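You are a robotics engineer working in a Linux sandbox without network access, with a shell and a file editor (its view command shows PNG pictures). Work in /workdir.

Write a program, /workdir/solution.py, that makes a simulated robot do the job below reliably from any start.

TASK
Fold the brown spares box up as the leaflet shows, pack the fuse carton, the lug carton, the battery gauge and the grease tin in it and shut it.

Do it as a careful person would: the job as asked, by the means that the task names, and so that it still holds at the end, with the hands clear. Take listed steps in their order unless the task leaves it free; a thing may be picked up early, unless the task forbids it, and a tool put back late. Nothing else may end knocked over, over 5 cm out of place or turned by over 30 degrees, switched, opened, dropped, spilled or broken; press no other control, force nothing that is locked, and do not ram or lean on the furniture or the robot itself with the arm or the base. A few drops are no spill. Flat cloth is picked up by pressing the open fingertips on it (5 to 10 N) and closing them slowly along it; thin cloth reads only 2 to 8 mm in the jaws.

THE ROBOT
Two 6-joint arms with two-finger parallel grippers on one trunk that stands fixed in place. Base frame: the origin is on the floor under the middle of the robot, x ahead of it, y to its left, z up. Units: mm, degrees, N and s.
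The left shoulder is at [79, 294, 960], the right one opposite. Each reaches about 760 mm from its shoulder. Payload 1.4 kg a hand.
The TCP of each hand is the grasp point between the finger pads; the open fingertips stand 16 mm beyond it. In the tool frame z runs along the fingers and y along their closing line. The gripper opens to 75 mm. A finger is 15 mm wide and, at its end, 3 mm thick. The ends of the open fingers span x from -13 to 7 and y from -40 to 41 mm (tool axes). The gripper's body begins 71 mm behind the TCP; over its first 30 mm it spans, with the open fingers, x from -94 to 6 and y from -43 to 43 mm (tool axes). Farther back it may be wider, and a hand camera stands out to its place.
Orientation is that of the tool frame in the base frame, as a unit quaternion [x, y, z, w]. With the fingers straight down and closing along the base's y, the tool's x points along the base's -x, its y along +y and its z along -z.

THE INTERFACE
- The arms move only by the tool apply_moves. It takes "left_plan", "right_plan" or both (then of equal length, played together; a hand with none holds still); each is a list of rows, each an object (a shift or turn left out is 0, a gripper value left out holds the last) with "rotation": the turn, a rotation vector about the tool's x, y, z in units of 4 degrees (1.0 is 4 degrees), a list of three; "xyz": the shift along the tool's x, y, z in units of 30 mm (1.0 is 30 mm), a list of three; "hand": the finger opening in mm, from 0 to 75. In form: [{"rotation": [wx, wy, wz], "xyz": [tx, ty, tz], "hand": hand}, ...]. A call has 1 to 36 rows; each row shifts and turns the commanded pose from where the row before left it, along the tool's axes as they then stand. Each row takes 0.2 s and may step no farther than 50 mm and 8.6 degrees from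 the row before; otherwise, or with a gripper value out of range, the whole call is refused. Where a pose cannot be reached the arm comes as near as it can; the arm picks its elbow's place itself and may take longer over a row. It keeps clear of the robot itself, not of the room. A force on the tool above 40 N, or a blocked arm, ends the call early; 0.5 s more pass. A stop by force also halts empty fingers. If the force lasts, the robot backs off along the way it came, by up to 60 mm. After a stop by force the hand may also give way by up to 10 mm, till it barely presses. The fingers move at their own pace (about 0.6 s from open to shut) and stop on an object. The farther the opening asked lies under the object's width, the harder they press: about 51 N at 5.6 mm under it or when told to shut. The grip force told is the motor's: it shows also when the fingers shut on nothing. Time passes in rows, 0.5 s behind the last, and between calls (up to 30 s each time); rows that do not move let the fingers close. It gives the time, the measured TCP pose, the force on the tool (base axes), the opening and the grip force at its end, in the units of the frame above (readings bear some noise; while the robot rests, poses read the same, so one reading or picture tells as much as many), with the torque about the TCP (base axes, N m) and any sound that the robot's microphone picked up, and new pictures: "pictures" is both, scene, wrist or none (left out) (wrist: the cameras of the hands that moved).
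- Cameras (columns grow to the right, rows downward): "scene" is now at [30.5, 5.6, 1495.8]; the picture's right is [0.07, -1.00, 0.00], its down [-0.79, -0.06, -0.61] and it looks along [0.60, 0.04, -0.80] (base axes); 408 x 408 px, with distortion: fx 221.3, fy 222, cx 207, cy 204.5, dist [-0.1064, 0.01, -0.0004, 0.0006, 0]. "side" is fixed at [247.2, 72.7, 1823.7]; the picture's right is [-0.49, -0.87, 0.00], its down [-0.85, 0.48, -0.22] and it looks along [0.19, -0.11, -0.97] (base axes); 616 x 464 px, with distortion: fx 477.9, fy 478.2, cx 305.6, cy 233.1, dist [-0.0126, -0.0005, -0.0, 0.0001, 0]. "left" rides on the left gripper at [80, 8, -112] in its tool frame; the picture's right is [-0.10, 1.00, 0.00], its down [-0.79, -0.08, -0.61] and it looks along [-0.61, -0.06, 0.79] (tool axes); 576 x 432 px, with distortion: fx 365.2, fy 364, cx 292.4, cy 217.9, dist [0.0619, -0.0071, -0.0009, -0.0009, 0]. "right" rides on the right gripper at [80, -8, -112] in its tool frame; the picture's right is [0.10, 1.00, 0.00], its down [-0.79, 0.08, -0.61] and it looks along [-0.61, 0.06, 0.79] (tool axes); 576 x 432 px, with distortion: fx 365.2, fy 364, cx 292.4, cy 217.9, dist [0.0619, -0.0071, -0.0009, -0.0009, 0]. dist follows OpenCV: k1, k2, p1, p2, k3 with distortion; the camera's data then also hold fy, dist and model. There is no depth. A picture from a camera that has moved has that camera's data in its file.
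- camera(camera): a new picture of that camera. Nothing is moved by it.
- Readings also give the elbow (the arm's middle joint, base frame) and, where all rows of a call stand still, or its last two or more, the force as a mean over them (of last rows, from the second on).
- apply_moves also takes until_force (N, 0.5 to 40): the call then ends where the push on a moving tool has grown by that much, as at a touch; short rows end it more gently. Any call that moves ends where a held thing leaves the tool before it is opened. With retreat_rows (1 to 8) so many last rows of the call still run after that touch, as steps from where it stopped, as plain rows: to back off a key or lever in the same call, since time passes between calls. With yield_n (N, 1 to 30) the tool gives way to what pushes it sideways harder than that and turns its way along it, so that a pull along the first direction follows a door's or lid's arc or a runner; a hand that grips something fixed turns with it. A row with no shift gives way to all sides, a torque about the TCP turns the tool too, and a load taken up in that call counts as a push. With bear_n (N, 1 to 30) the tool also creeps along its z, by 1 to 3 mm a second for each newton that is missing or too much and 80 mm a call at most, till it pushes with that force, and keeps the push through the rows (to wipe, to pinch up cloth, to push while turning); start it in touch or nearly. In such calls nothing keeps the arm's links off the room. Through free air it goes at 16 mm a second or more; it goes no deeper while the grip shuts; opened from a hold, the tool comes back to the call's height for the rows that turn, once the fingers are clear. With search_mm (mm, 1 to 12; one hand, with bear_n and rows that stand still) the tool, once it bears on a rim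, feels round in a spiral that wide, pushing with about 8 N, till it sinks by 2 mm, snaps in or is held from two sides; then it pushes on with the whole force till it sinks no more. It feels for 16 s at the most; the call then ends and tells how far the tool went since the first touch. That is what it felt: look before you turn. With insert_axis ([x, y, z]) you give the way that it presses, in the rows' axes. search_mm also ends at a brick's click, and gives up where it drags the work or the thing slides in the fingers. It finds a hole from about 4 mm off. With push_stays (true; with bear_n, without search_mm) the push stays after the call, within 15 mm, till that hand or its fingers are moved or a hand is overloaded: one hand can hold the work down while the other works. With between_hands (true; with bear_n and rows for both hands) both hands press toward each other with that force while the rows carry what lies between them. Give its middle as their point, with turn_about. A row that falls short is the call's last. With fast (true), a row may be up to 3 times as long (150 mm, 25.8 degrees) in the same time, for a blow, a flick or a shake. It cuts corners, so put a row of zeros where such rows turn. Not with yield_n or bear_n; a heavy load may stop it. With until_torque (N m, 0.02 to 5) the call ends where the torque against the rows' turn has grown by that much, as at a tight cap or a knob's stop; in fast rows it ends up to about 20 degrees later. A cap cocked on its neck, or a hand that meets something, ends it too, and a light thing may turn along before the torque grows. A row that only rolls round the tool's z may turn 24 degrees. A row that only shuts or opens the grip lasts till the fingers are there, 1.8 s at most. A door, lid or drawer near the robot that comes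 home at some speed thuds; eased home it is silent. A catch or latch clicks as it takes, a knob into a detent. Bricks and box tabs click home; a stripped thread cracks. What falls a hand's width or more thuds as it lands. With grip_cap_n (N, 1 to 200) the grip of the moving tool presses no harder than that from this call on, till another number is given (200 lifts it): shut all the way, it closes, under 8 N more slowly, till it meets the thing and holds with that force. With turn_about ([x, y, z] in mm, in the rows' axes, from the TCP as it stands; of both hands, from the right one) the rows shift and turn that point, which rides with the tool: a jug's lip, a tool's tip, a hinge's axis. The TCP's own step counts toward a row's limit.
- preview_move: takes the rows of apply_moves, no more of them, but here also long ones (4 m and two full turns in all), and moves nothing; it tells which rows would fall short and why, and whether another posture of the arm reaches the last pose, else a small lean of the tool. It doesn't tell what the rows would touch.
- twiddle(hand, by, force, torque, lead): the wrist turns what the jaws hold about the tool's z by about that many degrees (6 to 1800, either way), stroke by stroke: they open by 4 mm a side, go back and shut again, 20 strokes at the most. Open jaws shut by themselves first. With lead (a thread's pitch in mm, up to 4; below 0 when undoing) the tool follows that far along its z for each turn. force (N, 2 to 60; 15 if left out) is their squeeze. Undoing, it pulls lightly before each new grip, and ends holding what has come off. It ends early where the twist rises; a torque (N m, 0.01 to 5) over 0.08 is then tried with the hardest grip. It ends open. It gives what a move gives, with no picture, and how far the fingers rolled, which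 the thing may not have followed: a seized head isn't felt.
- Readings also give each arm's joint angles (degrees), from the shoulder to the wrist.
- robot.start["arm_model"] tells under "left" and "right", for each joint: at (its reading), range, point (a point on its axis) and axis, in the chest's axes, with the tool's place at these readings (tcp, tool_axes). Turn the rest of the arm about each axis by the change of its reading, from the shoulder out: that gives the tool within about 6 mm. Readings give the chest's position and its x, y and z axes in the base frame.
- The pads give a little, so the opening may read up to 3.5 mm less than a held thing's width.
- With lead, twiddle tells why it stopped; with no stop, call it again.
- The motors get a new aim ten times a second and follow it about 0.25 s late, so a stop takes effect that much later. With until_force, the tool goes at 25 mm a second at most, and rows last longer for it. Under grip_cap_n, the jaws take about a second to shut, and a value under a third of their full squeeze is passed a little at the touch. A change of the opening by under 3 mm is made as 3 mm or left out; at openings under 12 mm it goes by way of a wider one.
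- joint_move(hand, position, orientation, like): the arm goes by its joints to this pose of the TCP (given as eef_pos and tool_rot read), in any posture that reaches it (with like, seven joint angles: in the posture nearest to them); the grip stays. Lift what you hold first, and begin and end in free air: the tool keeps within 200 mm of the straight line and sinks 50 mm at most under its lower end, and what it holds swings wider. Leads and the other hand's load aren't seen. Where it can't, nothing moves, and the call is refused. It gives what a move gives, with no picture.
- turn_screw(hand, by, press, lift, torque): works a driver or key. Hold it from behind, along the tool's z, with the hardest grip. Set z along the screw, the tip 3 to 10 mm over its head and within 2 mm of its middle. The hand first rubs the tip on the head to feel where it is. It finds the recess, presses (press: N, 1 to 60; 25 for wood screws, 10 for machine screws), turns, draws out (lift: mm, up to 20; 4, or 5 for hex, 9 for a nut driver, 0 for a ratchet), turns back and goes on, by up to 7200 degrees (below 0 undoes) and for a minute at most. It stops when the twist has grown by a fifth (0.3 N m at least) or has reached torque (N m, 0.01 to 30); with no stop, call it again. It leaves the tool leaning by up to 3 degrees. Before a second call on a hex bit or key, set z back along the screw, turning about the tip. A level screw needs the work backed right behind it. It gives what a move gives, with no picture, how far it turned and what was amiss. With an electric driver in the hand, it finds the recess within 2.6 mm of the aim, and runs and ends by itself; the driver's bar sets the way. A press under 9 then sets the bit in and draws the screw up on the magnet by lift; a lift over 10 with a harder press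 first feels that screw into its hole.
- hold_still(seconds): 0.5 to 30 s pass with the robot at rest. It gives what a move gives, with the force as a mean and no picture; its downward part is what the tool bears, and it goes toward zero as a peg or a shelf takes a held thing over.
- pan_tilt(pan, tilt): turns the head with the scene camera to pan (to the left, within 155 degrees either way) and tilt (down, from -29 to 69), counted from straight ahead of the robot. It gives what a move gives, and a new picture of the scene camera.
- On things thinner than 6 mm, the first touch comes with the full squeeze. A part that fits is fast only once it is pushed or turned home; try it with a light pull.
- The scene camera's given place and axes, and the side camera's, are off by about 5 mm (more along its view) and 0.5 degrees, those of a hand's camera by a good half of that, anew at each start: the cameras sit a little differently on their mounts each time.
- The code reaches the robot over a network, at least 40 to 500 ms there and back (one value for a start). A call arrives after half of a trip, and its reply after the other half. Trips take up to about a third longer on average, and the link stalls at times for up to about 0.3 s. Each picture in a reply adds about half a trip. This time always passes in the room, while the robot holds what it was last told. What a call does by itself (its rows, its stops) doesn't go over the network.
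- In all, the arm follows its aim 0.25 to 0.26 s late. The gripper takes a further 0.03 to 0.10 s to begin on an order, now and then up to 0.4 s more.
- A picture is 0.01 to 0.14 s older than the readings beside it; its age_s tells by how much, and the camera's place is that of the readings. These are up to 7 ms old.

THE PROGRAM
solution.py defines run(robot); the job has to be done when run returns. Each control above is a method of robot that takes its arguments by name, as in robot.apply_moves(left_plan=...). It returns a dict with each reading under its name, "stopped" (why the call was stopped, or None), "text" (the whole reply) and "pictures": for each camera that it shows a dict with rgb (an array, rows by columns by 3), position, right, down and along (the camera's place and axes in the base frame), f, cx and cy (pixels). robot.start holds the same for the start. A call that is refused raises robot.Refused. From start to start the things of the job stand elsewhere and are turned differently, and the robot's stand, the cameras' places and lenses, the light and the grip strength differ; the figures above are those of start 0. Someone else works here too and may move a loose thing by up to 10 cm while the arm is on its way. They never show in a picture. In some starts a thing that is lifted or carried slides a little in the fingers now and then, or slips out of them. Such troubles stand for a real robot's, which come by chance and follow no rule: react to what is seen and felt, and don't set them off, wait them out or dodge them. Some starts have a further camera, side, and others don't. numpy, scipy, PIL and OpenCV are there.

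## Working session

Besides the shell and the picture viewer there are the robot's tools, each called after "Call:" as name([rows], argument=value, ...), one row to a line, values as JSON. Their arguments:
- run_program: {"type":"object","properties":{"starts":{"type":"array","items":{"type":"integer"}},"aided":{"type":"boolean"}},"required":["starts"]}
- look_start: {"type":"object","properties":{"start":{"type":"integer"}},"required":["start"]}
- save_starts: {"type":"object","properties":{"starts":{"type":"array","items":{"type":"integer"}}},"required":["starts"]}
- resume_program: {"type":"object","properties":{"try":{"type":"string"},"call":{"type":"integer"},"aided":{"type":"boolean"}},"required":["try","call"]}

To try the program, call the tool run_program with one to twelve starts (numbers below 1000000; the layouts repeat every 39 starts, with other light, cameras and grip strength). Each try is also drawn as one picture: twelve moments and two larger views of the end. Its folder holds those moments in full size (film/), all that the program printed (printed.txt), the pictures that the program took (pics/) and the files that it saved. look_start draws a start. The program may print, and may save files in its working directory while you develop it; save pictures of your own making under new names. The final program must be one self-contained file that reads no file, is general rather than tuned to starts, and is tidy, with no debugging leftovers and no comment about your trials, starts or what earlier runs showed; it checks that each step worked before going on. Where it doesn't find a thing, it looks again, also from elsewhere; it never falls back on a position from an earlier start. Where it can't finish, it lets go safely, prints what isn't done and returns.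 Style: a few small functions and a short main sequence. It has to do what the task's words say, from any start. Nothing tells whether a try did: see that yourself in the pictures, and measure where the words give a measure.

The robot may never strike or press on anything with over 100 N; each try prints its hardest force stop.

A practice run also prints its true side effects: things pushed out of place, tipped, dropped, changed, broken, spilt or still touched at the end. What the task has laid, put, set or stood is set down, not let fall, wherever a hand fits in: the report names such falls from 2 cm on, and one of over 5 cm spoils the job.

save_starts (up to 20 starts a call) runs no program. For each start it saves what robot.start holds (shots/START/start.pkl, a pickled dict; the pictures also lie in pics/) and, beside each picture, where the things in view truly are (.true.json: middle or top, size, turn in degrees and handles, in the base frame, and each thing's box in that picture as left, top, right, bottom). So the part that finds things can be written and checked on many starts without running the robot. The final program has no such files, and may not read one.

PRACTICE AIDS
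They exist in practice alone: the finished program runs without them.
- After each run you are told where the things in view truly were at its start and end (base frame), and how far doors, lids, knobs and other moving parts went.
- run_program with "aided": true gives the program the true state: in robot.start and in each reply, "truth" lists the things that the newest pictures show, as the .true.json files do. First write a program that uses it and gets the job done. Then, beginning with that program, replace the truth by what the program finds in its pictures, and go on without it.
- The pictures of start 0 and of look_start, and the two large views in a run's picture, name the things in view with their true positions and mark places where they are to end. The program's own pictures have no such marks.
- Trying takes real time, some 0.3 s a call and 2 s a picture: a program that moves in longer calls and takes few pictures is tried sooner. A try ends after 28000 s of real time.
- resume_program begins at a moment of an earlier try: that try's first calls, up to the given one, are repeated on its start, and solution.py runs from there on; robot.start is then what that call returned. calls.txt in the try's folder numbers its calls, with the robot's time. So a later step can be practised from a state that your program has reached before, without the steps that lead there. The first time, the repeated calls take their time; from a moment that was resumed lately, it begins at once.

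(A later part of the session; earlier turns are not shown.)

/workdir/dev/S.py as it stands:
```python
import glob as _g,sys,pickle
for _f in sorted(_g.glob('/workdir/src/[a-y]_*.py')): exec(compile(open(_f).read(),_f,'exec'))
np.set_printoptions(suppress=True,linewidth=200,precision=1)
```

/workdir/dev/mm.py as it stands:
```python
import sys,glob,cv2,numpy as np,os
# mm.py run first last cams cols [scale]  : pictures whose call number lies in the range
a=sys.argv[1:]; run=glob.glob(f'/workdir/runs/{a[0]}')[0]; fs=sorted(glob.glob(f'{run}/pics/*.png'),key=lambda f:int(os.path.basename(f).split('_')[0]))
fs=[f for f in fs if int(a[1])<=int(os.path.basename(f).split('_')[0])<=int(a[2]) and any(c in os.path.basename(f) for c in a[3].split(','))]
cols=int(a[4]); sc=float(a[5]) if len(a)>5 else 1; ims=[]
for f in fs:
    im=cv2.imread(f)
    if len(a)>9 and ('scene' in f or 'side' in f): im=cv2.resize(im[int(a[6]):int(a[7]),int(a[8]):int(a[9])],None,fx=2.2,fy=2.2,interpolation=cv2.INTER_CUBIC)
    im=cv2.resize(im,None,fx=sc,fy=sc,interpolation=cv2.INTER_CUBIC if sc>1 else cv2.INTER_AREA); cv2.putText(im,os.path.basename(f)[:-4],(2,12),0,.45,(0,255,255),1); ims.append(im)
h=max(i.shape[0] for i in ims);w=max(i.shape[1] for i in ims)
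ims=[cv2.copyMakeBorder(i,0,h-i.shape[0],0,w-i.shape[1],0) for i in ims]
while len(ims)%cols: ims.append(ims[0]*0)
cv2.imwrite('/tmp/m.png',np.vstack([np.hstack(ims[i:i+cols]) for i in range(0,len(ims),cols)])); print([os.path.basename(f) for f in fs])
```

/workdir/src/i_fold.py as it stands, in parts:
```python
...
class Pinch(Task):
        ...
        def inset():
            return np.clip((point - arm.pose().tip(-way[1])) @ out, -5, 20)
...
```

View /tmp/m.png

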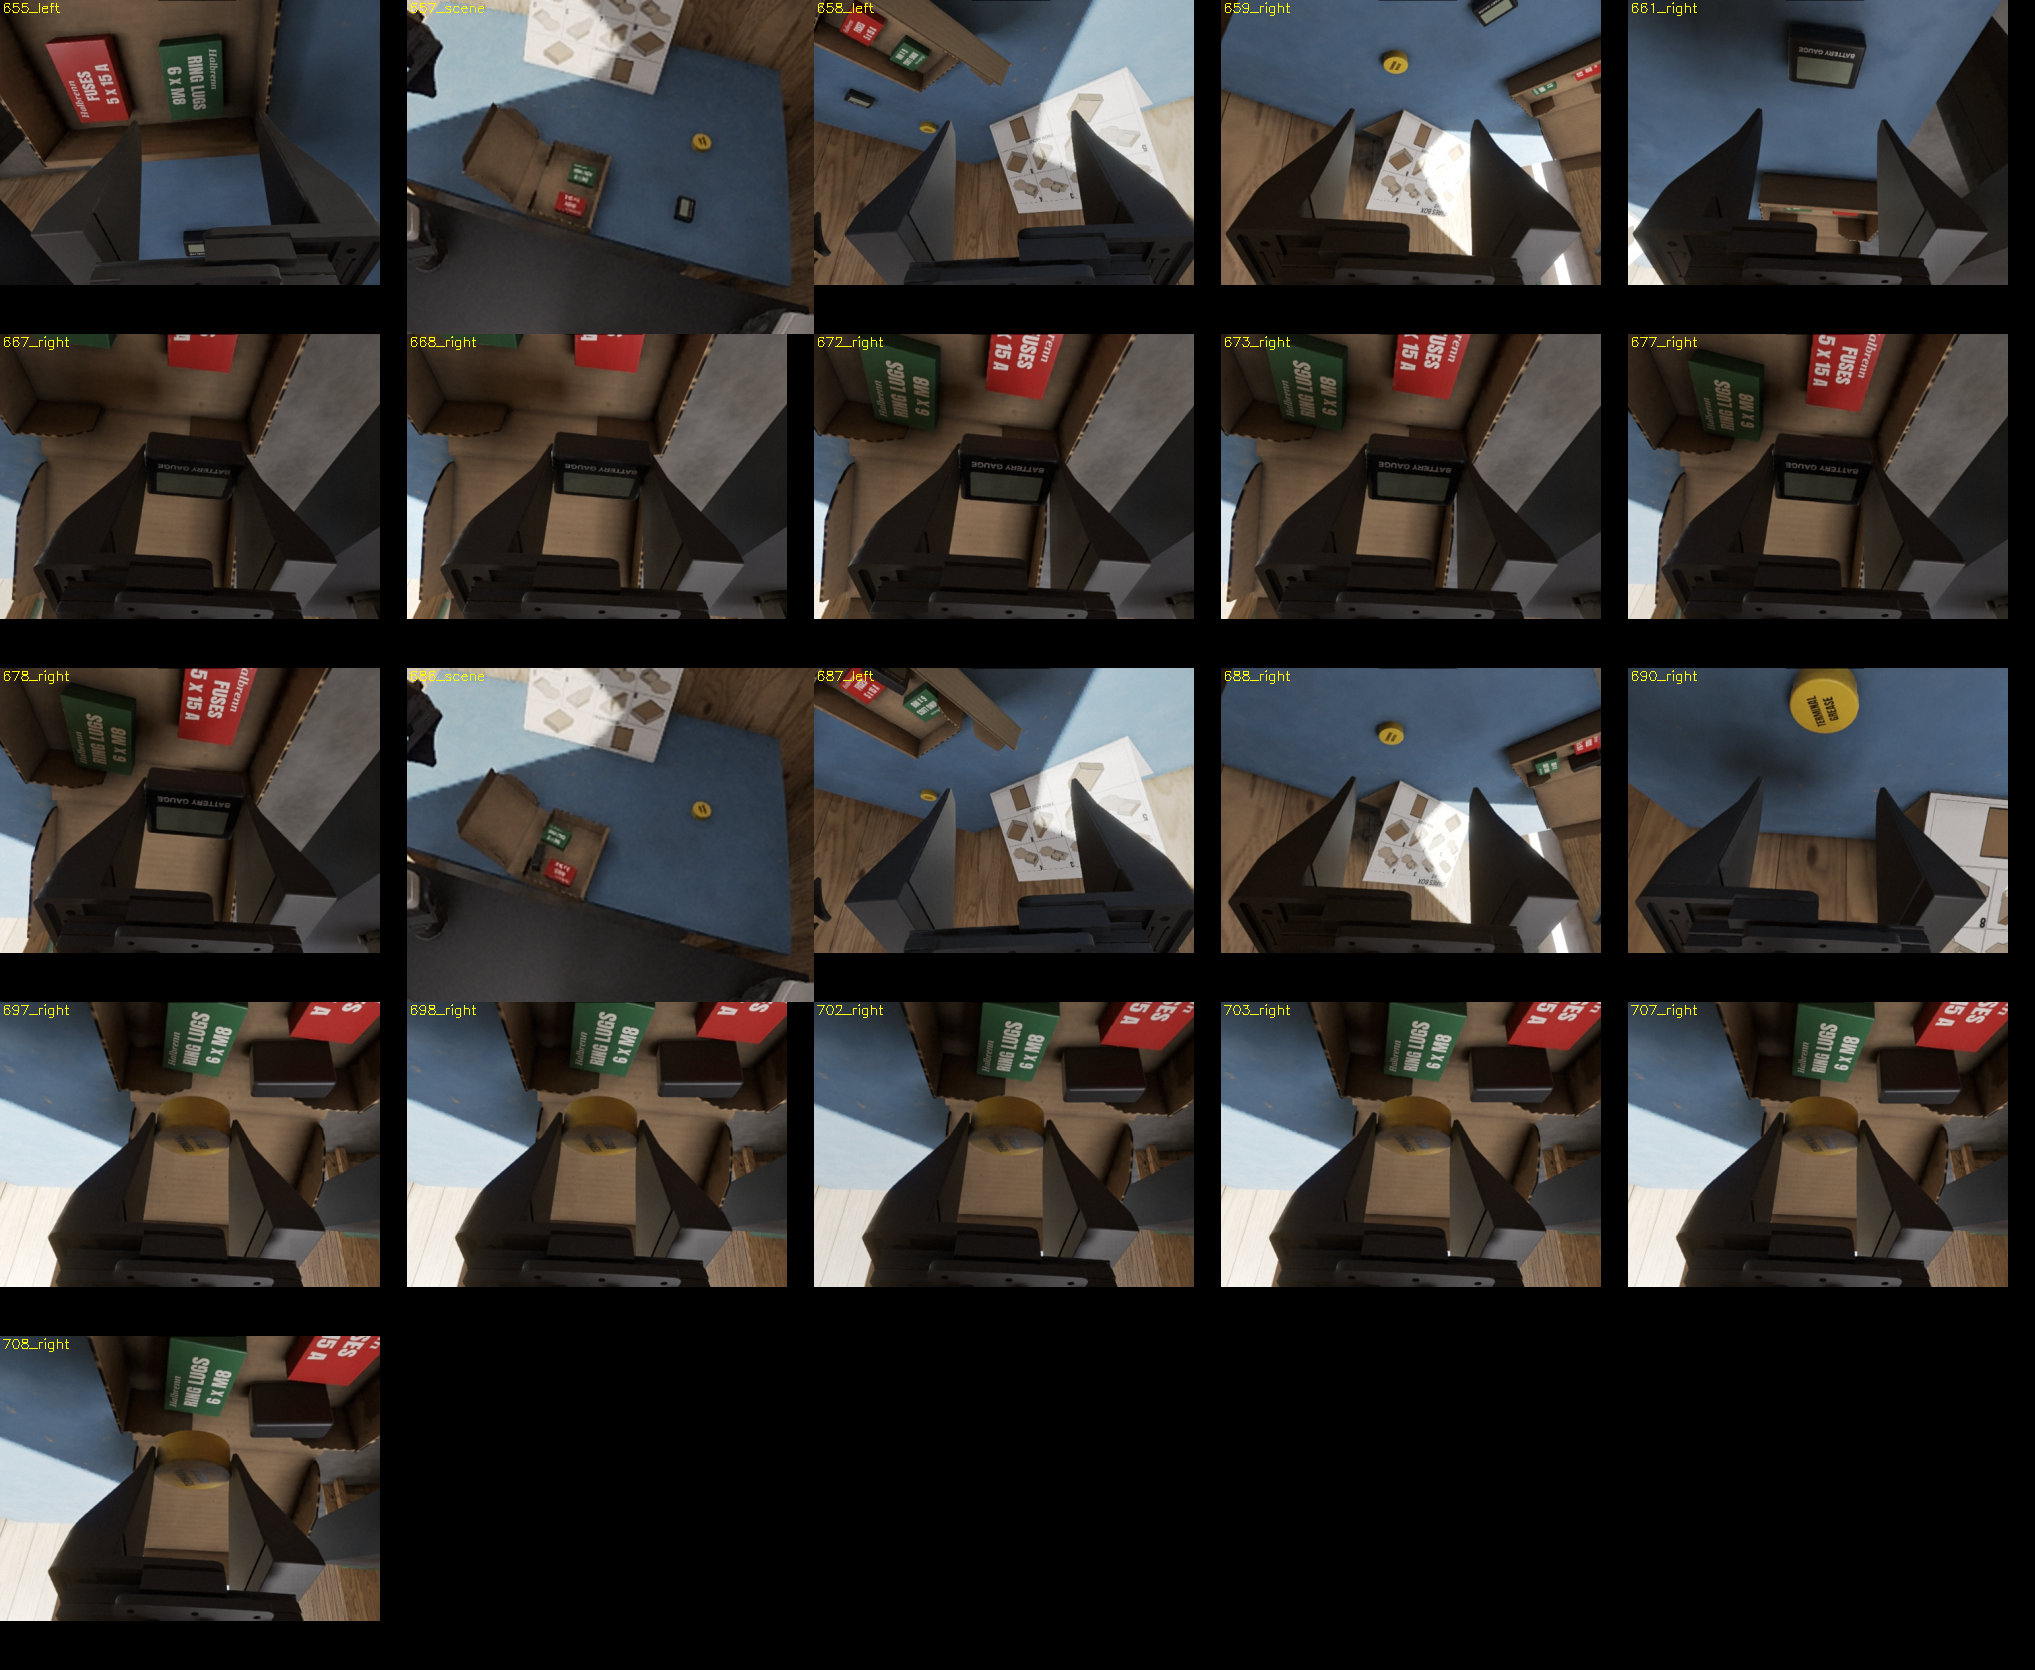

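```bash
cd /workdir
for s in 2 12 16; do echo "== $s"; dev/q 076 $s 230 | sed -n '/rolling/,$p' | tail -n +2 | grep -v ' P '; done
```

```text
== 2
436 t1222 F left wing r [-111 211 -15 1] L0,1 [413,80,179 lw=92] {iw=99 wt=81}
451 t1283 SLIDE l 1 [ 533 69 -227.] L1,2 [540,71,133] {iw=99 wt=81}
505 t1431 F right wing r [111 211 15 -1] L0,-1 [540,73,135 rw=52] {iw=99 wt=81 rw=92}
520 t1494 SLIDE r -1 [ 352 37 -181.] L-2,-2? [366,37,180 rw=90] {iw=99 wt=81 ls=93}
533 t1546 raising the lid r [-30 287 -30 1] [45 30 3.] L1,2 L0,0 [rbe=87 lbe=88 ls=91 bw=19 flap=47] {iw=99 wt=81}
553 t1602 raising the back wall r [ 0 -1 0] [ -0 -10 3.] L0,2 L1,1 [rbe=90 bw=40 lid=8] {iw=99 wt=81}
569 t1650 packing the fuse carton l [0 0] look_at [ 1 3 -3.] 0.98 L-1,-1 held [-0 -5 1.] 0.68 44.7 packed [ 4 -2 0.] 0.97 [lbe=90] {iw=99 wt=81}
589 t1699 packing the lug carton l [0 0] look_at [-3 1 -3.] 1.00 L1,1? held [-1 -3 1.] 0.68 47.7 packed [ 6 -2 0.] 1.00 [] {iw=99 wt=81}
611 t1753 packing the battery gauge r [270 0] look_at [-2 1 -2.] 0.90 L0,-1 held [-3 2 1.] 0.61 57.4 packed [-3 7 -4.] 0.63 [] {iw=99 wt=81}
632 t1811 packing the grease tin r [180 0] look_at [0 1 0.] 0.75 L0,0 held [-5 14 0.] 0.43 48.4 packed [-2 8 0.] 0.62 [365,33,-180 rbe=85 bw=38] {e1,4,0 iw=99 wt=81}
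653 t1861 shutting the lid r [ 0 -1 0] [ 32 -20 22.] L1,4 L1,4 L0,0
 668 bw90 lid61 flap46 box [-0 -0.] -0 A [21 80.] B [-113 128.] edge [-87 105.] 
 671 bw90 lid62 flap60 box [-0 -0.] -0 A [20 79.] B [-87 73.] edge [-84 93.] [-4 5 3 2 -1 3.]
 673 bw90 lid62 flap73 box [-0 -0.] -0 A [20 79.] B [-81 66.] edge [-78 87.] [-4 5 2 2 -1 4.]
 675 bw90 lid62 flap85 box [-0 -0.] -0 A [20 79.] B [-75 62.] edge [-72 83.] [-4 5 1 2 -1 5.]
 677 bw90 lid62 flap99 box [-0 -0.] -0 A [20 80.] B [-67 58.] edge [-63 79.] [-4 3 1 2 -1 5.]
 679 bw90 lid62 flap103 box [-0 -0.] -0 A [20 80.] B [-64 58.] edge [-61 78.] [-4 -0 1 2 -0 5.]
 681 bw90 lid78 flap97 box [-0 -0.] -0 A [15 63.] B [-67 63.] edge [-67 39.] [-5 5 -4 6 7 5.]
 683 bw90 lid84 flap95 box [-0 -0.] -0 A [14 58.] B [-67 61.] edge [-67 26.] [-5 6 -2 5 2 6.]
 686 bw88 lid95 flap84 box [-0 -0.] -0 A [16 49.] B [-115 126.] edge [-66 4.] 
 688 bw90 lid92 flap88 box [-0 -0.] -0 A [14 49.] B [-115 126.] edge [-66 4.] [rbe=90 bw=88 lid=95 flap=85] {iw=99 wt=81 bw=96 lid=82 flap=72}
 end[365,33,-180 iw=92 wt=87 fw=89 rfe=90 lfe=90 rbe=90 lbe=90 rs=90 ls=90 bw=88 lid=95 flap=85 rw=90 lw=92]
== 12
540 t1264 F right wing l [111 211 0 -1] L3,2 [442,-56,11 rw=92]
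555 t1319 SLIDE l 1 [433 -35 140.] L3,2 [426,-39,140]
568 t1369 F left wing r [-111 211 0 1] L0,-1 [437,-47,140 lw=92] {lw=89}
583 t1422 SLIDE l 1 [444 -33 170.] L-2,0 [443,-31,170]
595 t1463 raising the lid r [ 0 287 -30 1] [0 0 3.] L-2,-1 L-1,0 [bw=18 flap=46] {e-4,-1,-0}
615 t1513 raising the back wall r [ 0 -1 0] [ -0 -22 3.] L-2,-2 L-1,-2 [rbe=90 lbe=90 bw=40 lid=8] {e-4,-1,-0 bat off 713}
631 t1559 packing the fuse carton l [180 0] look_at [-3 -2 3.] 1.00 L-3,-1 held [ 0 5 -0.] 0.69 44.6 packed [ 2 3 -0.] 0.97 [] {bat off 715}
652 t1604 packing the lug carton l [ 0 -15] look_at [-4 -2 5.] 0.87 L-2,-1 held [ 1 -0 1.] 0.38 47.7 packed [ 2 -1 -0.] 0.73 [] {e-4,-2,-0}
673 t1644 packing the grease tin r [180 0] look_at [-3 1 0.] 0.84 L-1,-2 held [-0 5 0.] 0.54 48.6 packed [-0 4 0.] 0.55 [rbe=87]
694 t1689 ASIDE battery gauge [ 352 -512 0.] look_at [ 2 3 -2.] 0.67 []
712 t1733 packing the battery gauge r [270 0] look_at [-2 -3 4.] 0.91 L-1,-2 held [-4 1 -1.] 0.58 57.6 packed [-1 -2 3.] 0.52 []
734 t1782 shutting the lid r [ 0 -1 0] [ 32 -20 22.] L-2,-2 L-2,0 L-2,-1
 749 bw90 lid58 flap46 box [2 1.] 0 A [23 82.] B [-117 127.] edge [-84 116.] 
 752 bw90 lid58 flap62 box [2 1.] 0 A [22 82.] B [-87 74.] edge [-80 103.] [-1 3 3 0 -1 3.]
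 754 bw90 lid58 flap80 box [2 1.] 0 A [22 82.] B [-79 67.] edge [-72 94.] [-2 1 2 -0 -1 4.]
 756 bw90 lid58 flap96 box [2 1.] 0 A [22 82.] B [-69 62.] edge [-62 89.] [-2 -4 1 0 -0 5.]
 758 bw90 lid58 flap102 box [2 1.] 0 A [21 82.] B [-65 61.] edge [-59 88.] [-2 -1 -2 -1 -0 4.]
 760 bw90 lid92 flap88 box [2 1.] 0 A [16 48.] B [-41 67.] edge [-67 3.] [ 2 -25 -8 2 -10 4.]
 763 bw89 lid94 flap85 box [2 1.] 0 A [17 48.] B [-118 125.] edge [-67 4.] 
 765 bw89 lid93 flap86 box [2 1.] 0 A [16 48.] B [-118 126.] edge [-67 4.] [rbe=90 bw=88 lid=95 flap=86] {e-4,-3,0 flap=65}
 end[443,-34,170 iw=99 wt=80 fw=90 rfe=90 lfe=90 rbe=90 lbe=90 rs=90 ls=90 bw=88 lid=95 flap=86 rw=92 lw=92]
== 16
514 t1219 F left wing r [-111 211 0 1] L-3,2 [lw=90] {iw=99}
529 t1273 SLIDE r -1 [ 478 -33 -332.] L-2,3 [466,-50,28] {iw=99}
570 t1379 F right wing l [111 211 0 -1] L1,-1 [479,-45,29 rw=92] {iw=99}
585 t1433 SLIDE r -1 [ 422 -18 -361.] L1,0 [405,-30,-1] {iw=99}
597 t1478 raising the lid l [ 0 287 30 -1] [-45 30 3.] L1,1 L1,0 [lbe=87 bw=19 flap=47] {iw=99 flap=34}
617 t1525 raising the back wall l [0 1 0] [ -0 -10 3.] L0,0 L-1,1 [lbe=90 bw=39 lid=7] {iw=99 lbe=84 lid=12 flap=39}
633 t1569 packing the fuse carton l [180 0] look_at [-4 4 1.] 1.00 L2,-2 held [-1 -0 -0.] 0.72 44.7 packed [1 2 0.] 1.00 [rbe=90] {iw=99 lbe=84 lid=12 flap=39}
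655 t1620 packing the lug carton l [180 -15] look_at [-1 0 -2.] 0.95 ~ again: the lug carton is not in the fingers [] {iw=99 lbe=84 lid=12 flap=39}
670 t1642 packing the lug carton l [180 -30] look_at [-6 2 2.] 0.81 L3,-3 held [-4 -7 0.] 0.59 47.7 packed [-4 3 -0.] 0.81 [] {iw=99 lbe=84 lid=12 flap=39}
691 t1683 packing the battery gauge r [ 90 -15] look_at [-1 -1 0.] 0.77 L2,0 held [ 5 1 -2.] 0.42 57.5 packed [1 4 1.] 0.63 [] {iw=99 lbe=84 lid=12 flap=39}
712 t1724 packing the grease tin r [ 0 -15] look_at [ 0 -1 0.] 0.89 L1,-2 held [1 7 0.] 0.65 48.8 packed [-1 6 0.] 0.38 [406,-27,-1] {iw=99 lbe=84 lid=12 flap=39}
733 t1764 shutting the lid l [0 1 0] [-32 -20 22.] L3,-1? L4,-3 L1,-2
 749 bw90 lid64 flap39 box [-1 2.] 1 A [15 80.] B [-120 137.] edge [-92 102.] 
 752 bw90 lid67 flap58 box [-1 2.] 1 A [13 78.] B [-90 72.] edge [-87 83.] [ 1 4 5 -3 -2 5.]
 754 bw90 lid66 flap71 box [-1 2.] 1 A [13 79.] B [-84 67.] edge [-81 78.] [ 1 4 1 -3 -1 6.]
 756 bw90 lid65 flap85 box [-1 2.] 1 A [13 80.] B [-76 64.] edge [-73 75.] [ 1 3 -1 -3 -0 5.]
 758 bw90 lid65 flap101 box [-1 2.] 1 A [13 80.] B [-66 60.] edge [-62 72.] [ 1 -1 -1 -3 0 5.]
 760 bw90 lid92 flap88 box [-1 2.] 1 A [ 9 50.] B [-46 68.] edge [-66 3.] [ -0 -21 -9 2 -6 5.]
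 763 bw89 lid94 flap86 box [-1 2.] 1 A [10 50.] B [-119 130.] edge [-66 4.] 
 765 bw90 lid92 flap88 box [-1 2.] 1 A [ 9 49.] B [-119 130.] edge [-66 4.] [bw=88 lid=92 flap=85] {iw=99 lbe=84 lid=99}
 end[405,-27,-1 iw=94 wt=86 fw=89 rfe=90 lfe=90 rbe=90 lbe=91 rs=90 ls=90 bw=88 lid=92 flap=85 rw=92 lw=90]
```

```bash
cd /workdir && wc -l src/*.py && cat src/a_geom.py src/b_arm.py src/c_box.py
```

```text
   182 src/a_geom.py
   170 src/b_arm.py
   143 src/c_box.py
   205 src/d_see.py
   106 src/e_find.py
   188 src/f_plan.py
    56 src/g_move.py
    75 src/h_cal.py
   252 src/i_fold.py
   300 src/j_roll.py
    88 src/k_items.py
   168 src/l_pack.py
   161 src/m_work.py
    31 src/n_start.py
    15 src/z_main.py
  2140 total
import itertools
import re
from contextlib import suppress
from copy import copy
from functools import partial

import cv2
import numpy as np
from scipy.optimize import least_squares
from scipy.sparse.csgraph import dijkstra
from scipy.spatial.transform import Rotation

# ---------------------------------------------------------------- geometry

TABLE = 740.0
EX, EY, EZ = np.eye(3)
ZERO = np.zeros(3)
DOWN = np.diag([-1.0, 1.0, -1.0])


class Trouble(Exception):
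    """A step that could not be done."""


def vec(*v):
    return np.array(v, float)


def norm(v):
    return np.sqrt(dot(v, v))


def unit(v):
    return v / (norm(v)[..., None] + 1e-12)


def dot(a, b):
    return np.einsum('...i,...i->...', a, b)


def cross(a, b):
    return a[..., (1, 2, 0)] * b[..., (2, 0, 1)] - a[..., (2, 0, 1)] * b[..., (1, 2, 0)]


def apply(R, v):
    return dot(R, np.asarray(v)[..., None, :])


def least(*values):
    return np.min(np.broadcast_arrays(*values), axis=0)


def sind(a):
    return np.sin(np.radians(a))


def cosd(a):
    return np.cos(np.radians(a))


def wrap(angle):
    return (angle + 180) % 360 - 180


def turned(w):
    """Rotation matrix of a rotation vector in degrees."""
    w = np.radians(np.asarray(w, float))
    if w.ndim == 1:
        return cv2.Rodrigues(w)[0]
    return Rotation.from_rotvec(w.reshape(-1, 3)).as_matrix().reshape(w.shape + (3,))


def turn_of(R):
    return np.degrees(Rotation.from_matrix(R).as_rotvec())


def frame(z, x):
    z = unit(np.asarray(z, float))
    x = unit(x - np.dot(x, z) * z)
    return np.c_[x, cross(z, x), z]


# ---------------------------------------------------------------- arm model
# Joints: yaw, shoulder, elbow, wrist pitch, wrist yaw, roll (degrees, alike for both arms).
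# These functions also take whole arrays of poses.

UPPER, FORE, CRANK = 263.9, 252.2, 13.8
LOWEST, HIGHEST = vec(-110, -60, 22, -88, -88, -118), vec(110, 118, 172, 88, 88, 118)
STIFFNESS = np.radians(vec(80, 80, 80, 10, 10, 10))
FRICTION = vec(.25, .83, .58, .43, .47, .4)
MASSES = np.triu(np.tile(vec(0, 1.47, .98, .47, .4, .65), (6, 1)))


def chain(root, q):
    """TCP place and axes, and each joint's place and axis."""
    yaw, lift, elbow, pitch, swing, roll = (q[..., i, None] for i in range(6))
    out, n = cosd(yaw) * EX + sind(yaw) * EY, cosd(yaw) * EY - sind(yaw) * EX
    upper, fore, d = (sind(a) * out + cosd(a) * EZ for a in (lift, lift + elbow - CRANK, lift + elbow + pitch))
    points = root + np.stack([0 * d, 20 * out, UPPER * upper, FORE * fore, 74 * d, 0 * d], -2).cumsum(-2)
    z, x0 = cosd(swing) * d + sind(swing) * n, cross(n, d)
    x = cosd(roll) * x0 + sind(roll) * cross(z, x0)
    return (points[..., 4, :] + 166 * z + 44.5 * x, np.stack([x, cross(z, x), z], -1), points,
            np.stack([EZ + 0 * n, n, n, n, -x0, z], -2))


def joints(root, p, R):
    """Joint angles for a TCP pose; out of reach, the elbow's angle goes on below its limit."""
    x, z = R[..., 0], R[..., 2]
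    w = p - 44.5 * x - 166 * z - root
    out = unit(w * (1, 1, 0))
    n = cross(EZ, out)
    d = unit(z - dot(z, n)[..., None] * n)
    r, h, x0 = dot(w - 74 * d, out) - 20, w[..., 2] - 74 * d[..., 2], cross(n, d)
    bend = (r * r + h * h - UPPER ** 2 - FORE ** 2) / (2 * UPPER * FORE)
    elbow = np.arccos(np.clip(bend, -1, 1)) - np.clip(bend - 1, 0, 1)
    lift = np.arctan2(r, h) - np.arctan2(FORE * np.sin(elbow), UPPER + FORE * np.cos(elbow))
    pitch = np.arctan2(dot(d, out), d[..., 2]) % (2 * np.pi)
    q = [np.arctan2(out[..., 1], out[..., 0]), lift, elbow, pitch - lift - elbow,
         np.arcsin(np.clip(dot(z, n), -1, 1)), np.arctan2(dot(x, cross(z, x0)), dot(x, x0))]
    return np.degrees(np.stack(q, -1)) + vec(0, 0, CRANK, -CRANK, 0, 0)


def joint_margin(q):
    return (np.minimum(q - LOWEST, HIGHEST - q) * vec(1, 1, .6, 1, 1, 1)).min(-1)


def weight_torque(links):
    _, R, P, axes = links
    centres = np.concatenate([P[..., :1, :], (P[..., 1:4, :] + P[..., 2:5, :]) / 2,
                              P[..., 4:, :] + vec(10, 75)[:, None] * R[..., None, :, 2]], -2)
    return 9.81e-3 * cross(MASSES @ centres - MASSES.sum(1)[:, None] * P, axes)[..., 2]


def finger_balls():
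    """One finger as balls (x, y outward from its pad, z, radius) in the tool frame."""
    balls = []
    for z, x0, x1, thick in ((13, -2, 3, 3), (0, -10, 3, 5), (-15, -19, 2, 8), (-32, -32, 0, 13),
                             (-48, -52, -2, 18), (-64, -84, -4, 22)):
        for x in np.linspace(x0, x1, max(2, int((x1 - x0) / 12) + 1)):
            r = thick * (1 - .6 * (x1 - x) / (x1 - x0 + 20)) / 2
            balls.append((x, r, z, r + 1))
    return np.array(balls)


FINGERS = np.vstack([finger_balls(), finger_balls() * vec(1, -1, 1, 1)])
PALM = np.array([(x, y, -82, 15) for x in (-82, -57, -32, -7) for y in (-32, 0, 32)]
                + [(-44.5, 0, z, 31) for z in (-110, -135, -160)]
                + [(80, 0, -112, 22), (50, 0, -114, 9), (25, 0, -115, 9), (0, 0, -116, 9), (-85, 0, -112, 20)])
HAND = np.vstack([FINGERS, PALM])
HAND_OUTLINE = np.array([(3, 2, 13, 3), (3, -2, 13, 3), (-82, 32, -82, 15), (-82, -32, -82, 15), (-7, 32, -82, 15),
                         (-7, -32, -82, 15), (80, 0, -112, 22)])


def with_radii(centres, radii):
    return np.concatenate([centres, np.broadcast_to(radii, centres.shape[:-1])[..., None]], -1)


def hand_balls(p, R, opening, hand=HAND):
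    spread = (np.sign(hand[:, 1]) * (hand[:, 2] > -70))[:, None] * EY * np.asarray(opening)[..., None, None] / 2
    return with_radii(p[..., None, :] + (hand[:, :3] + spread) @ np.swapaxes(R, -1, -2), hand[:, 3])


def arm_balls(links, opening, hand=HAND):
    """The hand, wrist and forearm as balls (x, y, z, radius)."""
    p, R, P, axes = links
    elbow, pitch, swing, m = P[..., 2, :], P[..., 3, :], P[..., 4, :], axes[..., 4, :]
    rest = [swing, swing + 40 * m, swing + 55 * m, pitch + 35 * m + (swing - pitch) / 3]
    rest += [pitch + (elbow - pitch) * t for t in ((0, .2, .4, .6, .8, 1) if hand is HAND else (0,))]
    radii = ([33, 33, 32, 28] + [38] * 6)[:len(rest)]
    return np.concatenate([hand_balls(p, R, opening, hand), with_radii(np.stack(rest, -2), radii)], -2)


def gap(balls, others):
    """How far each set of balls keeps from one other set."""
    a, b = balls[..., :3], others.reshape(-1, 4)
    far = np.sqrt(np.abs(dot(a, a)[..., None] + dot(b[:, :3], b[:, :3]) - 2 * a @ b[:, :3].T))
    return ((far - b[:, 3]).min(-1, initial=999) - balls[..., 3]).min(-1)


def trunk_gap(balls):
    ahead, over = np.maximum(balls[..., 0] - 160, 0), np.maximum(abs(balls[..., 2] - 875) - 25, 0)
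    return (np.hypot(ahead, over) - balls[..., 3]).min(-1)
# ---------------------------------------------------------------- arm control

TIP = vec(3, 0, 16)
FLEX = vec(0, .06, .2, .26, .25, .25)
BACKLASH = vec(.13, .07, .02, .05, .04, .07)
ROOTS = {'left': vec(60, 300, 960), 'right': vec(60, -300, 960)}
PARKED = {'left': vec(26, 1, 92, 79, -28, 64), 'right': vec(-26, 1, 92, 79, 28, -64)}
STILL = dict(xyz=[0, 0, 0])


class Step:
    """A true tool pose with its opening, and the force and moment (N m) that the tool is to exert there."""

    def __init__(self, p, R, opening, force=ZERO, moment=ZERO):
        self.p, self.R, self.opening, self.force, self.moment = self.parts = p, R, opening, force, moment

    def __getitem__(self, index):
        return Step(*(part[index] for part in self.parts))

    def tip(self, finger=0):
        """The end of one finger (-1 or 1 along the tool's y), or the middle between them."""
        return self.p + self.R @ (TIP + finger * (self.opening / 2 + HALF) * EY)

    def but(self, shift=ZERO, opening=None):
        """The step without its load, shifted or opened otherwise."""
        return Step(self.p + shift, self.R, self.opening if opening is None else opening)

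    def back(self, distance):
        """The step without its load, drawn back along the fingers."""
        return self.but(-distance * self.R[..., 2])

    def pushing(self, force, at=None, moment=ZERO):
        lever = ((self.tip() if at is None else at) - self.p) / 1000
        return Step(self.p, self.R, self.opening, self.force + force, self.moment + moment + cross(lever, force))


def stack(steps):
    return Step(*(np.array(part, float) for part in zip(*(step.parts for step in steps))))


def with_tip(point, R, opening, finger=0):
    return Step(point - Step(ZERO, R, opening).tip(finger), R, opening)


class Arm:
    """One arm, driven in true poses: its joint offsets, give and friction are allowed for."""

    def __init__(self, robot, side):
        self.robot, self.side, self.root = robot, side, ROOTS[side]
        self.offset, self.flex, self.mount = np.zeros(6), FLEX.copy(), np.zeros(6)
        self.droop, self.slack, self.clicked = np.zeros(6), np.zeros(6), False
        self.home = Step(*chain(self.root, PARKED[side])[:2], 75)
        self.parked = self.balls(self.home, HAND_OUTLINE)[2:]
        self.read(robot.start)
        self.rebase()
        self.told, self.grip, self.gains = min(self.width, 75.0), 0, 1
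        view = View(robot.start['pictures'][side])
        self.camera = self.R.T @ view.R, self.R.T @ (view.t - self.p)

    def read(self, reply):
        self.reply, self.p = reply, np.array(reply[self.side + '_eef_pos'])
        self.R = Rotation.from_quat(reply[self.side + '_tool_rot']).as_matrix()
        self.width = reply[self.side + '_gripper_width']
        self.clicked |= 'click' in reply['text']
        self.q = joints(ROOTS[self.side], self.p, self.R)

    def rebase(self):
        """Carry on from the measured pose, as the robot does after a stop."""
        self.sent, self.aim, self.wish, self.torque = (self.p, self.R), self.q, self.q, np.zeros(6)
        self.step = self.pose()

    def joint_error(self, q, torque, slack):
        load = weight_torque(chain(ZERO, q)) - .55 * torque
        return self.offset + self.flex * load + .07 * np.tanh(load / .1) - BACKLASH * slack

    def pose(self):
        return Step(*chain(self.root, self.q + self.joint_error(self.q, self.torque, self.slack))[:2], self.width)

    def angles(self, step):
        return joints(self.root, step.p, step.R)

    def load(self, step):
        p, _, points, axes = chain(self.root, self.angles(step))
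        return dot(axes, cross(p[..., None, :] - points, step.force[..., None, :]) / 1000 + step.moment[..., None, :])

    def aims(self, step):
        """The joint angles that the motors are told for a step."""
        q, torque = self.angles(step), self.load(step)
        return q - self.joint_error(q, torque, 0) + torque / STIFFNESS

    def balls(self, step, hand=HAND):
        return arm_balls(chain(self.root, self.angles(step)), step.opening, hand)

    def aimed_balls(self, step):
        """Where the robot believes that it is sending the arm."""
        return arm_balls(chain(ROOTS[self.side], self.aims(step)), step.opening)

    def rows(self, q, torque, opening, fast):
        """Rows that bring the true joint angles to q while the joints exert this torque."""
        wish = q - self.joint_error(q, torque, 0)
        aim = wish + torque / STIFFNESS
        self.slack = np.clip(self.slack + (aim - self.aim) / .1, -1, 1)
        self.aim, self.torque, self.wish = aim, torque, wish + BACKLASH * self.slack
        told = np.clip(aim + (FRICTION + BACKLASH) * self.slack - self.droop, LOWEST + .5, HIGHEST - .5)
        (p0, R0), (p, R) = self.sent, chain(ROOTS[self.side], told)[:2]
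        self.sent, w = (p, R), turn_of(R0.T @ R)
        if self.grip:
            self.told = 0.0
        elif abs(opening - self.told) >= 3.05:
            self.told = float(np.clip(opening, 0, 75))
        n = int(max(norm(p - p0) / 48, norm(w) / 8.4) / (3 if fast else 1)) + 1
        return [dict(xyz=((R0 @ turned(w * i / n)).T @ (p - p0) / n / 30).tolist(), rotation=(w / n / 4).tolist(),
                     hand=self.told) for i in range(n)]

    def plan(self, step, pace):
        """Rows along a straight line to a step; pace is in mm a row."""
        a, self.step, rows = self.step, step, []
        w, t0, t1 = turn_of(step.R @ a.R.T), self.torque, self.load(step)
        n = int(max(norm(step.tip() - a.tip()), 4.5 * norm(w), 3 * abs(t1 - t0).max()) / pace) + 1
        for s in np.arange(1, n + 1) / n:
            between = with_tip(a.tip() + s * (step.tip() - a.tip()), turned(s * w) @ a.R, 0)
            rows += self.rows(self.angles(between), t0 + s * (t1 - t0), a.opening + s * (step.opening - a.opening), pace > 48)
        return rows

    def go(self, *steps, pace=12):
        play({self: steps}, pace)

    def wait(self, rows=4):
        self.go(*[self.step] * rows)


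def send(plans, fast=False):
    """Play rows for one or both arms and let them come to rest; gives the row at which card left the jaws, if any."""
    robot, count = next(iter(plans)).robot, max(map(len, plans.values())) + 2
    for i in range(0, count, 36):
        n = min(36, count - i)
        rows = {arm.side + '_plan': (r[i:i + n] + [STILL] * n)[:n] for arm, r in plans.items()}
        try:
            reply = robot.apply_moves(pictures='none', grip_cap_n=max(arm.grip for arm in plans) or 200, fast=fast, **rows)
            ended = reply['stopped'] or 'out of reach' in reply['text'] and 'out of reach'
        except robot.Refused as refusal:
            reply, ended = robot.hold_still(seconds=.5), str(refusal)
        for arm in next(iter(plans)).pair:
            arm.read(reply)
            if ended:
                arm.rebase()
        slipped = ended and re.search(r'row (\d+).*left the tool', ended)
        if slipped:
            return i + int(slipped[1])
        if ended:
            raise Trouble('a move was cut short: ' + ended)


def play(paths, pace=12):
    """Move arms through their steps, in time with each other."""
    for _ in range(3):
        plans, ends = {arm: [] for arm in paths}, []
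        for steps in zip(*paths.values()):
            for arm, step in zip(paths, steps):
                plans[arm] += arm.plan(step, pace)
            ends.append(max(map(len, plans.values())))
            for rows in plans.values():
                rows += [STILL] * (ends[-1] - len(rows))
        held = {other: other.step for other in arm.pair if other not in paths}
        stop = send(plans, pace > 48)
        if not stop:
            return
        for other, step in held.items():
            send({other: other.plan(step, 6)})
        paths = {arm: steps[np.searchsorted(ends[:-1], stop):] for arm, steps in paths.items()}
# ---------------------------------------------------------------- the box
# Box frame: origin on the table under the middle of the base, lid toward +y, front wall toward -y.

HALF = 1.5


def make_panels():
    """name: (parent, hinge point, hinge axis, outline when flat)"""
    def both(*pts):
        return list(pts) + [(-x, y) for x, y in pts[::-1]]
    panels = {'base': (None, (0, 0), (1, 0), both((96.5, -76.5), (96.5, 76.5))),
              'front': ('base', (0, -76.5), (-1, 0), both((96.5, -124.7), (96.5, -76.5))),
              'top': ('front', (0, -124.7), (-1, 0), both((92.9, -131.4), (92.9, -124.7))),
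              'inner': ('top', (0, -131.4), (-1, 0), both((90, -178), (92.8, -131.4))),
              'back': ('base', (0, 76.5), (1, 0), both((96, 76.5), (96, 124.6))),
              'lid': ('back', (0, 124.6), (1, 0), both((92, 124.6), (92, 267.6))),
              'flap': ('lid', (0, 267.6), (1, 0), both((86, 267.6), (75, 307)))}
    for s in (1, -1):
        for name, parent, hinge, axis, outline in (
                ('side', 'base', (96.5, 0), (0, -s), [(96.5, -73.3), (144.5, -73.3), (144.5, 73.3), (96.5, 73.3)]),
                ('front ear', ('side', s), (120, -73.3), (-1, 0),
                 [(99.5, -133.5), (132, -133.5), (142.5, -115), (142.5, -73.3), (99.5, -73.3)]),
                ('back ear', ('side', s), (120, 73.3), (1, 0),
                 [(99.5, 73.3), (142.5, 73.3), (142.5, 109), (132, 127.5), (99.5, 127.5)]),
                ('wing', 'lid', (92, 211), (0, -s),
                 [(92, 130.5), (103.5, 135.5), (115, 146), (124.3, 160.8), (131, 176), (131, 246), (92, 260)])):
            panels[name, s] = (parent, (s * hinge[0], hinge[1]), axis, [(s * x, y) for x, y in outline[::s]])
    return {name: (parent, vec(*hinge, HALF), vec(*axis, 0), np.array([(x, y, HALF) for x, y in outline]))
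            for name, (parent, hinge, axis, outline) in panels.items()}


PANELS = make_panels()
AREAS = {name: cv2.contourArea(panel[3][:, :2].astype(np.float32)) for name, panel in PANELS.items()}


def lineage(name):
    """A panel and those that it hangs on."""
    return [name] + lineage(PANELS[name][0]) if name else []


def title(name):
    return name if isinstance(name, str) else ('right ' if name[1] > 0 else 'left ') + name[0]


def make_edges(step=4):
    """Points along the panels' edges (panel number, place, way out), and the lines that bound each panel."""
    found, bounds = [], np.tile(vec(0, 0, -1), (len(PANELS), 7, 1))
    for k, (name, (_, _, _, outline)) in enumerate(PANELS.items()):
        for i, (a, b) in enumerate(zip(outline, np.roll(outline, -1, 0))):
            out, n = unit(cross(b - a, EZ)), max(1, int((norm(b - a) - 3) / step))
            bounds[k, i] = *out[:2], -out @ a
            for p in a + unit(b - a) * (1.5 + (np.arange(n)[:, None] + .5) / n * (norm(b - a) - 3)):
                tab = abs(abs(p[0]) - 52.5) if name == 'inner' and i == 3 else 99
                if not 15.5 < tab < 19.5:
                    found.append((k, *(p + out * 2.7 * (tab < 16)), *out))
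    for s in (1, -1):
        for x in np.arange(37, 70, step):
            found += [(0, s * x, -73.5, HALF, 0, 1, 0), (0, s * x, -68.5, HALF, 0, -1, 0)]
        found += [(0, s * 34, -71, HALF, s, 0, 0), (0, s * 72, -71, HALF, -s, 0, 0)]
    found = np.array(found)
    return found[:, 0].astype(int), found[:, 1:4], found[:, 4:], bounds


EDGE_PANEL, EDGE_AT, EDGE_OUT, BOUNDS = make_edges()


class Box:
    """Where the box lies and how far each crease is folded (degrees)."""

    def __init__(self, x, y, yaw, angles=()):
        self.x, self.y, self.yaw = self.place = x, y, yaw
        self.t, self.R = vec(x, y, TABLE), turned(yaw * EZ)
        self.angles = {**dict.fromkeys(PANELS, 0), **dict(angles)}
        self.frames = {None: (self.R, self.t)}
        for name, (parent, hinge, axis, _) in PANELS.items():
            Q, (R, t) = turned(axis * self.angles[name]), self.frames[parent]
            self.frames[name] = (R @ Q, t + R @ (hinge - Q @ hinge))
        del self.frames[None]
        self.turns, self.shifts = map(np.array, zip(*self.frames.values()))

    def moved(self, x, y, yaw):
        return Box(x, y, yaw, self.angles)

    def bent(self, angles):
        return Box(*self.place, {**self.angles, **angles})

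    def at(self, x, y, z=0, panel='base'):
        """Where a point of the flat blank now is."""
        R, t = self.frames[panel]
        return t + R @ vec(x, y, z)

    def spots(self, places):
        """Points on top of the base, or of what lies on it."""
        return np.array([self.at(*place) + 2 * HALF * EZ for place in places])

    def way(self, x, y, z=0, panel='base'):
        return self.frames[panel][0] @ vec(x, y, z)

    def outline(self, name):
        R, t = self.frames[name]
        return PANELS[name][3] @ R.T + t

    def flat(self):
        """The panels that lie on the table."""
        return [name for name in PANELS if self.outline(name)[:, 2].max() < TABLE + 9]

    def handles(self):
        """The sides that stand high enough to be taken by their faces."""
        return [('side', s) for s in (1, -1) if self.angles['side', s] >= 35]

    def corners(self):
        return np.vstack([self.outline(name) for name in PANELS])

    def edges(self):
        R = self.turns[EDGE_PANEL]
        return apply(R, EDGE_AT) + self.shifts[EDGE_PANEL], apply(R, EDGE_OUT), R[:, :, 2]

    def beyond(self, eye, points):
        """How far behind each point the line of sight first meets card."""
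        origin, rays = (eye - self.shifts)[:, None] @ self.turns, unit(points - eye) @ self.turns
        far = (HALF - origin[..., 2]) / (rays[..., 2] + 1e-12)
        hit = (origin + far[..., None] * rays) * (1, 1, 0) + EZ
        inside = ((BOUNDS @ hit.swapaxes(1, 2)).max(1) < 0) & (far > 0)
        inside[0] &= (abs(abs(hit[0, :, 0]) - 53) > 19) | (abs(hit[0, :, 1] + 71) > 2.5)
        return np.where(inside, far, np.inf).min(0) - norm(points - eye)

    def contours(self, eye, table_edge=-np.inf):
        """Which edge points are seen against the table, and which against the floor or other card."""
        P, out, _ = self.edges()
        behind = np.minimum(self.beyond(eye, P + 2 * out), self.beyond(eye, P + 4 * out))
        shown = (self.beyond(eye, P - 2 * out) > -2) & (behind > 8)
        on_table = eye[0] + (P[:, 0] - eye[0]) * (eye[2] - TABLE) / (eye[2] - P[:, 2]) > table_edge
        return shown & (behind == np.inf) & on_table, shown & ((behind < np.inf) | ~on_table)

    def gap(self, balls, skip=()):
        """How far each set of balls (x, y, z, radius) keeps from the card."""
        found = np.full(balls.shape[:-2], 999.)
        for name, (R, t) in self.frames.items():
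            if name not in skip:
                outline, flat = PANELS[name][3], (balls[..., :3] - t) @ R
                far = norm(flat - flat.clip(outline.min(0), outline.max(0)))
                found = np.minimum(found, (far - balls[..., 3]).min(-1, initial=999) - HALF)
        return found
```

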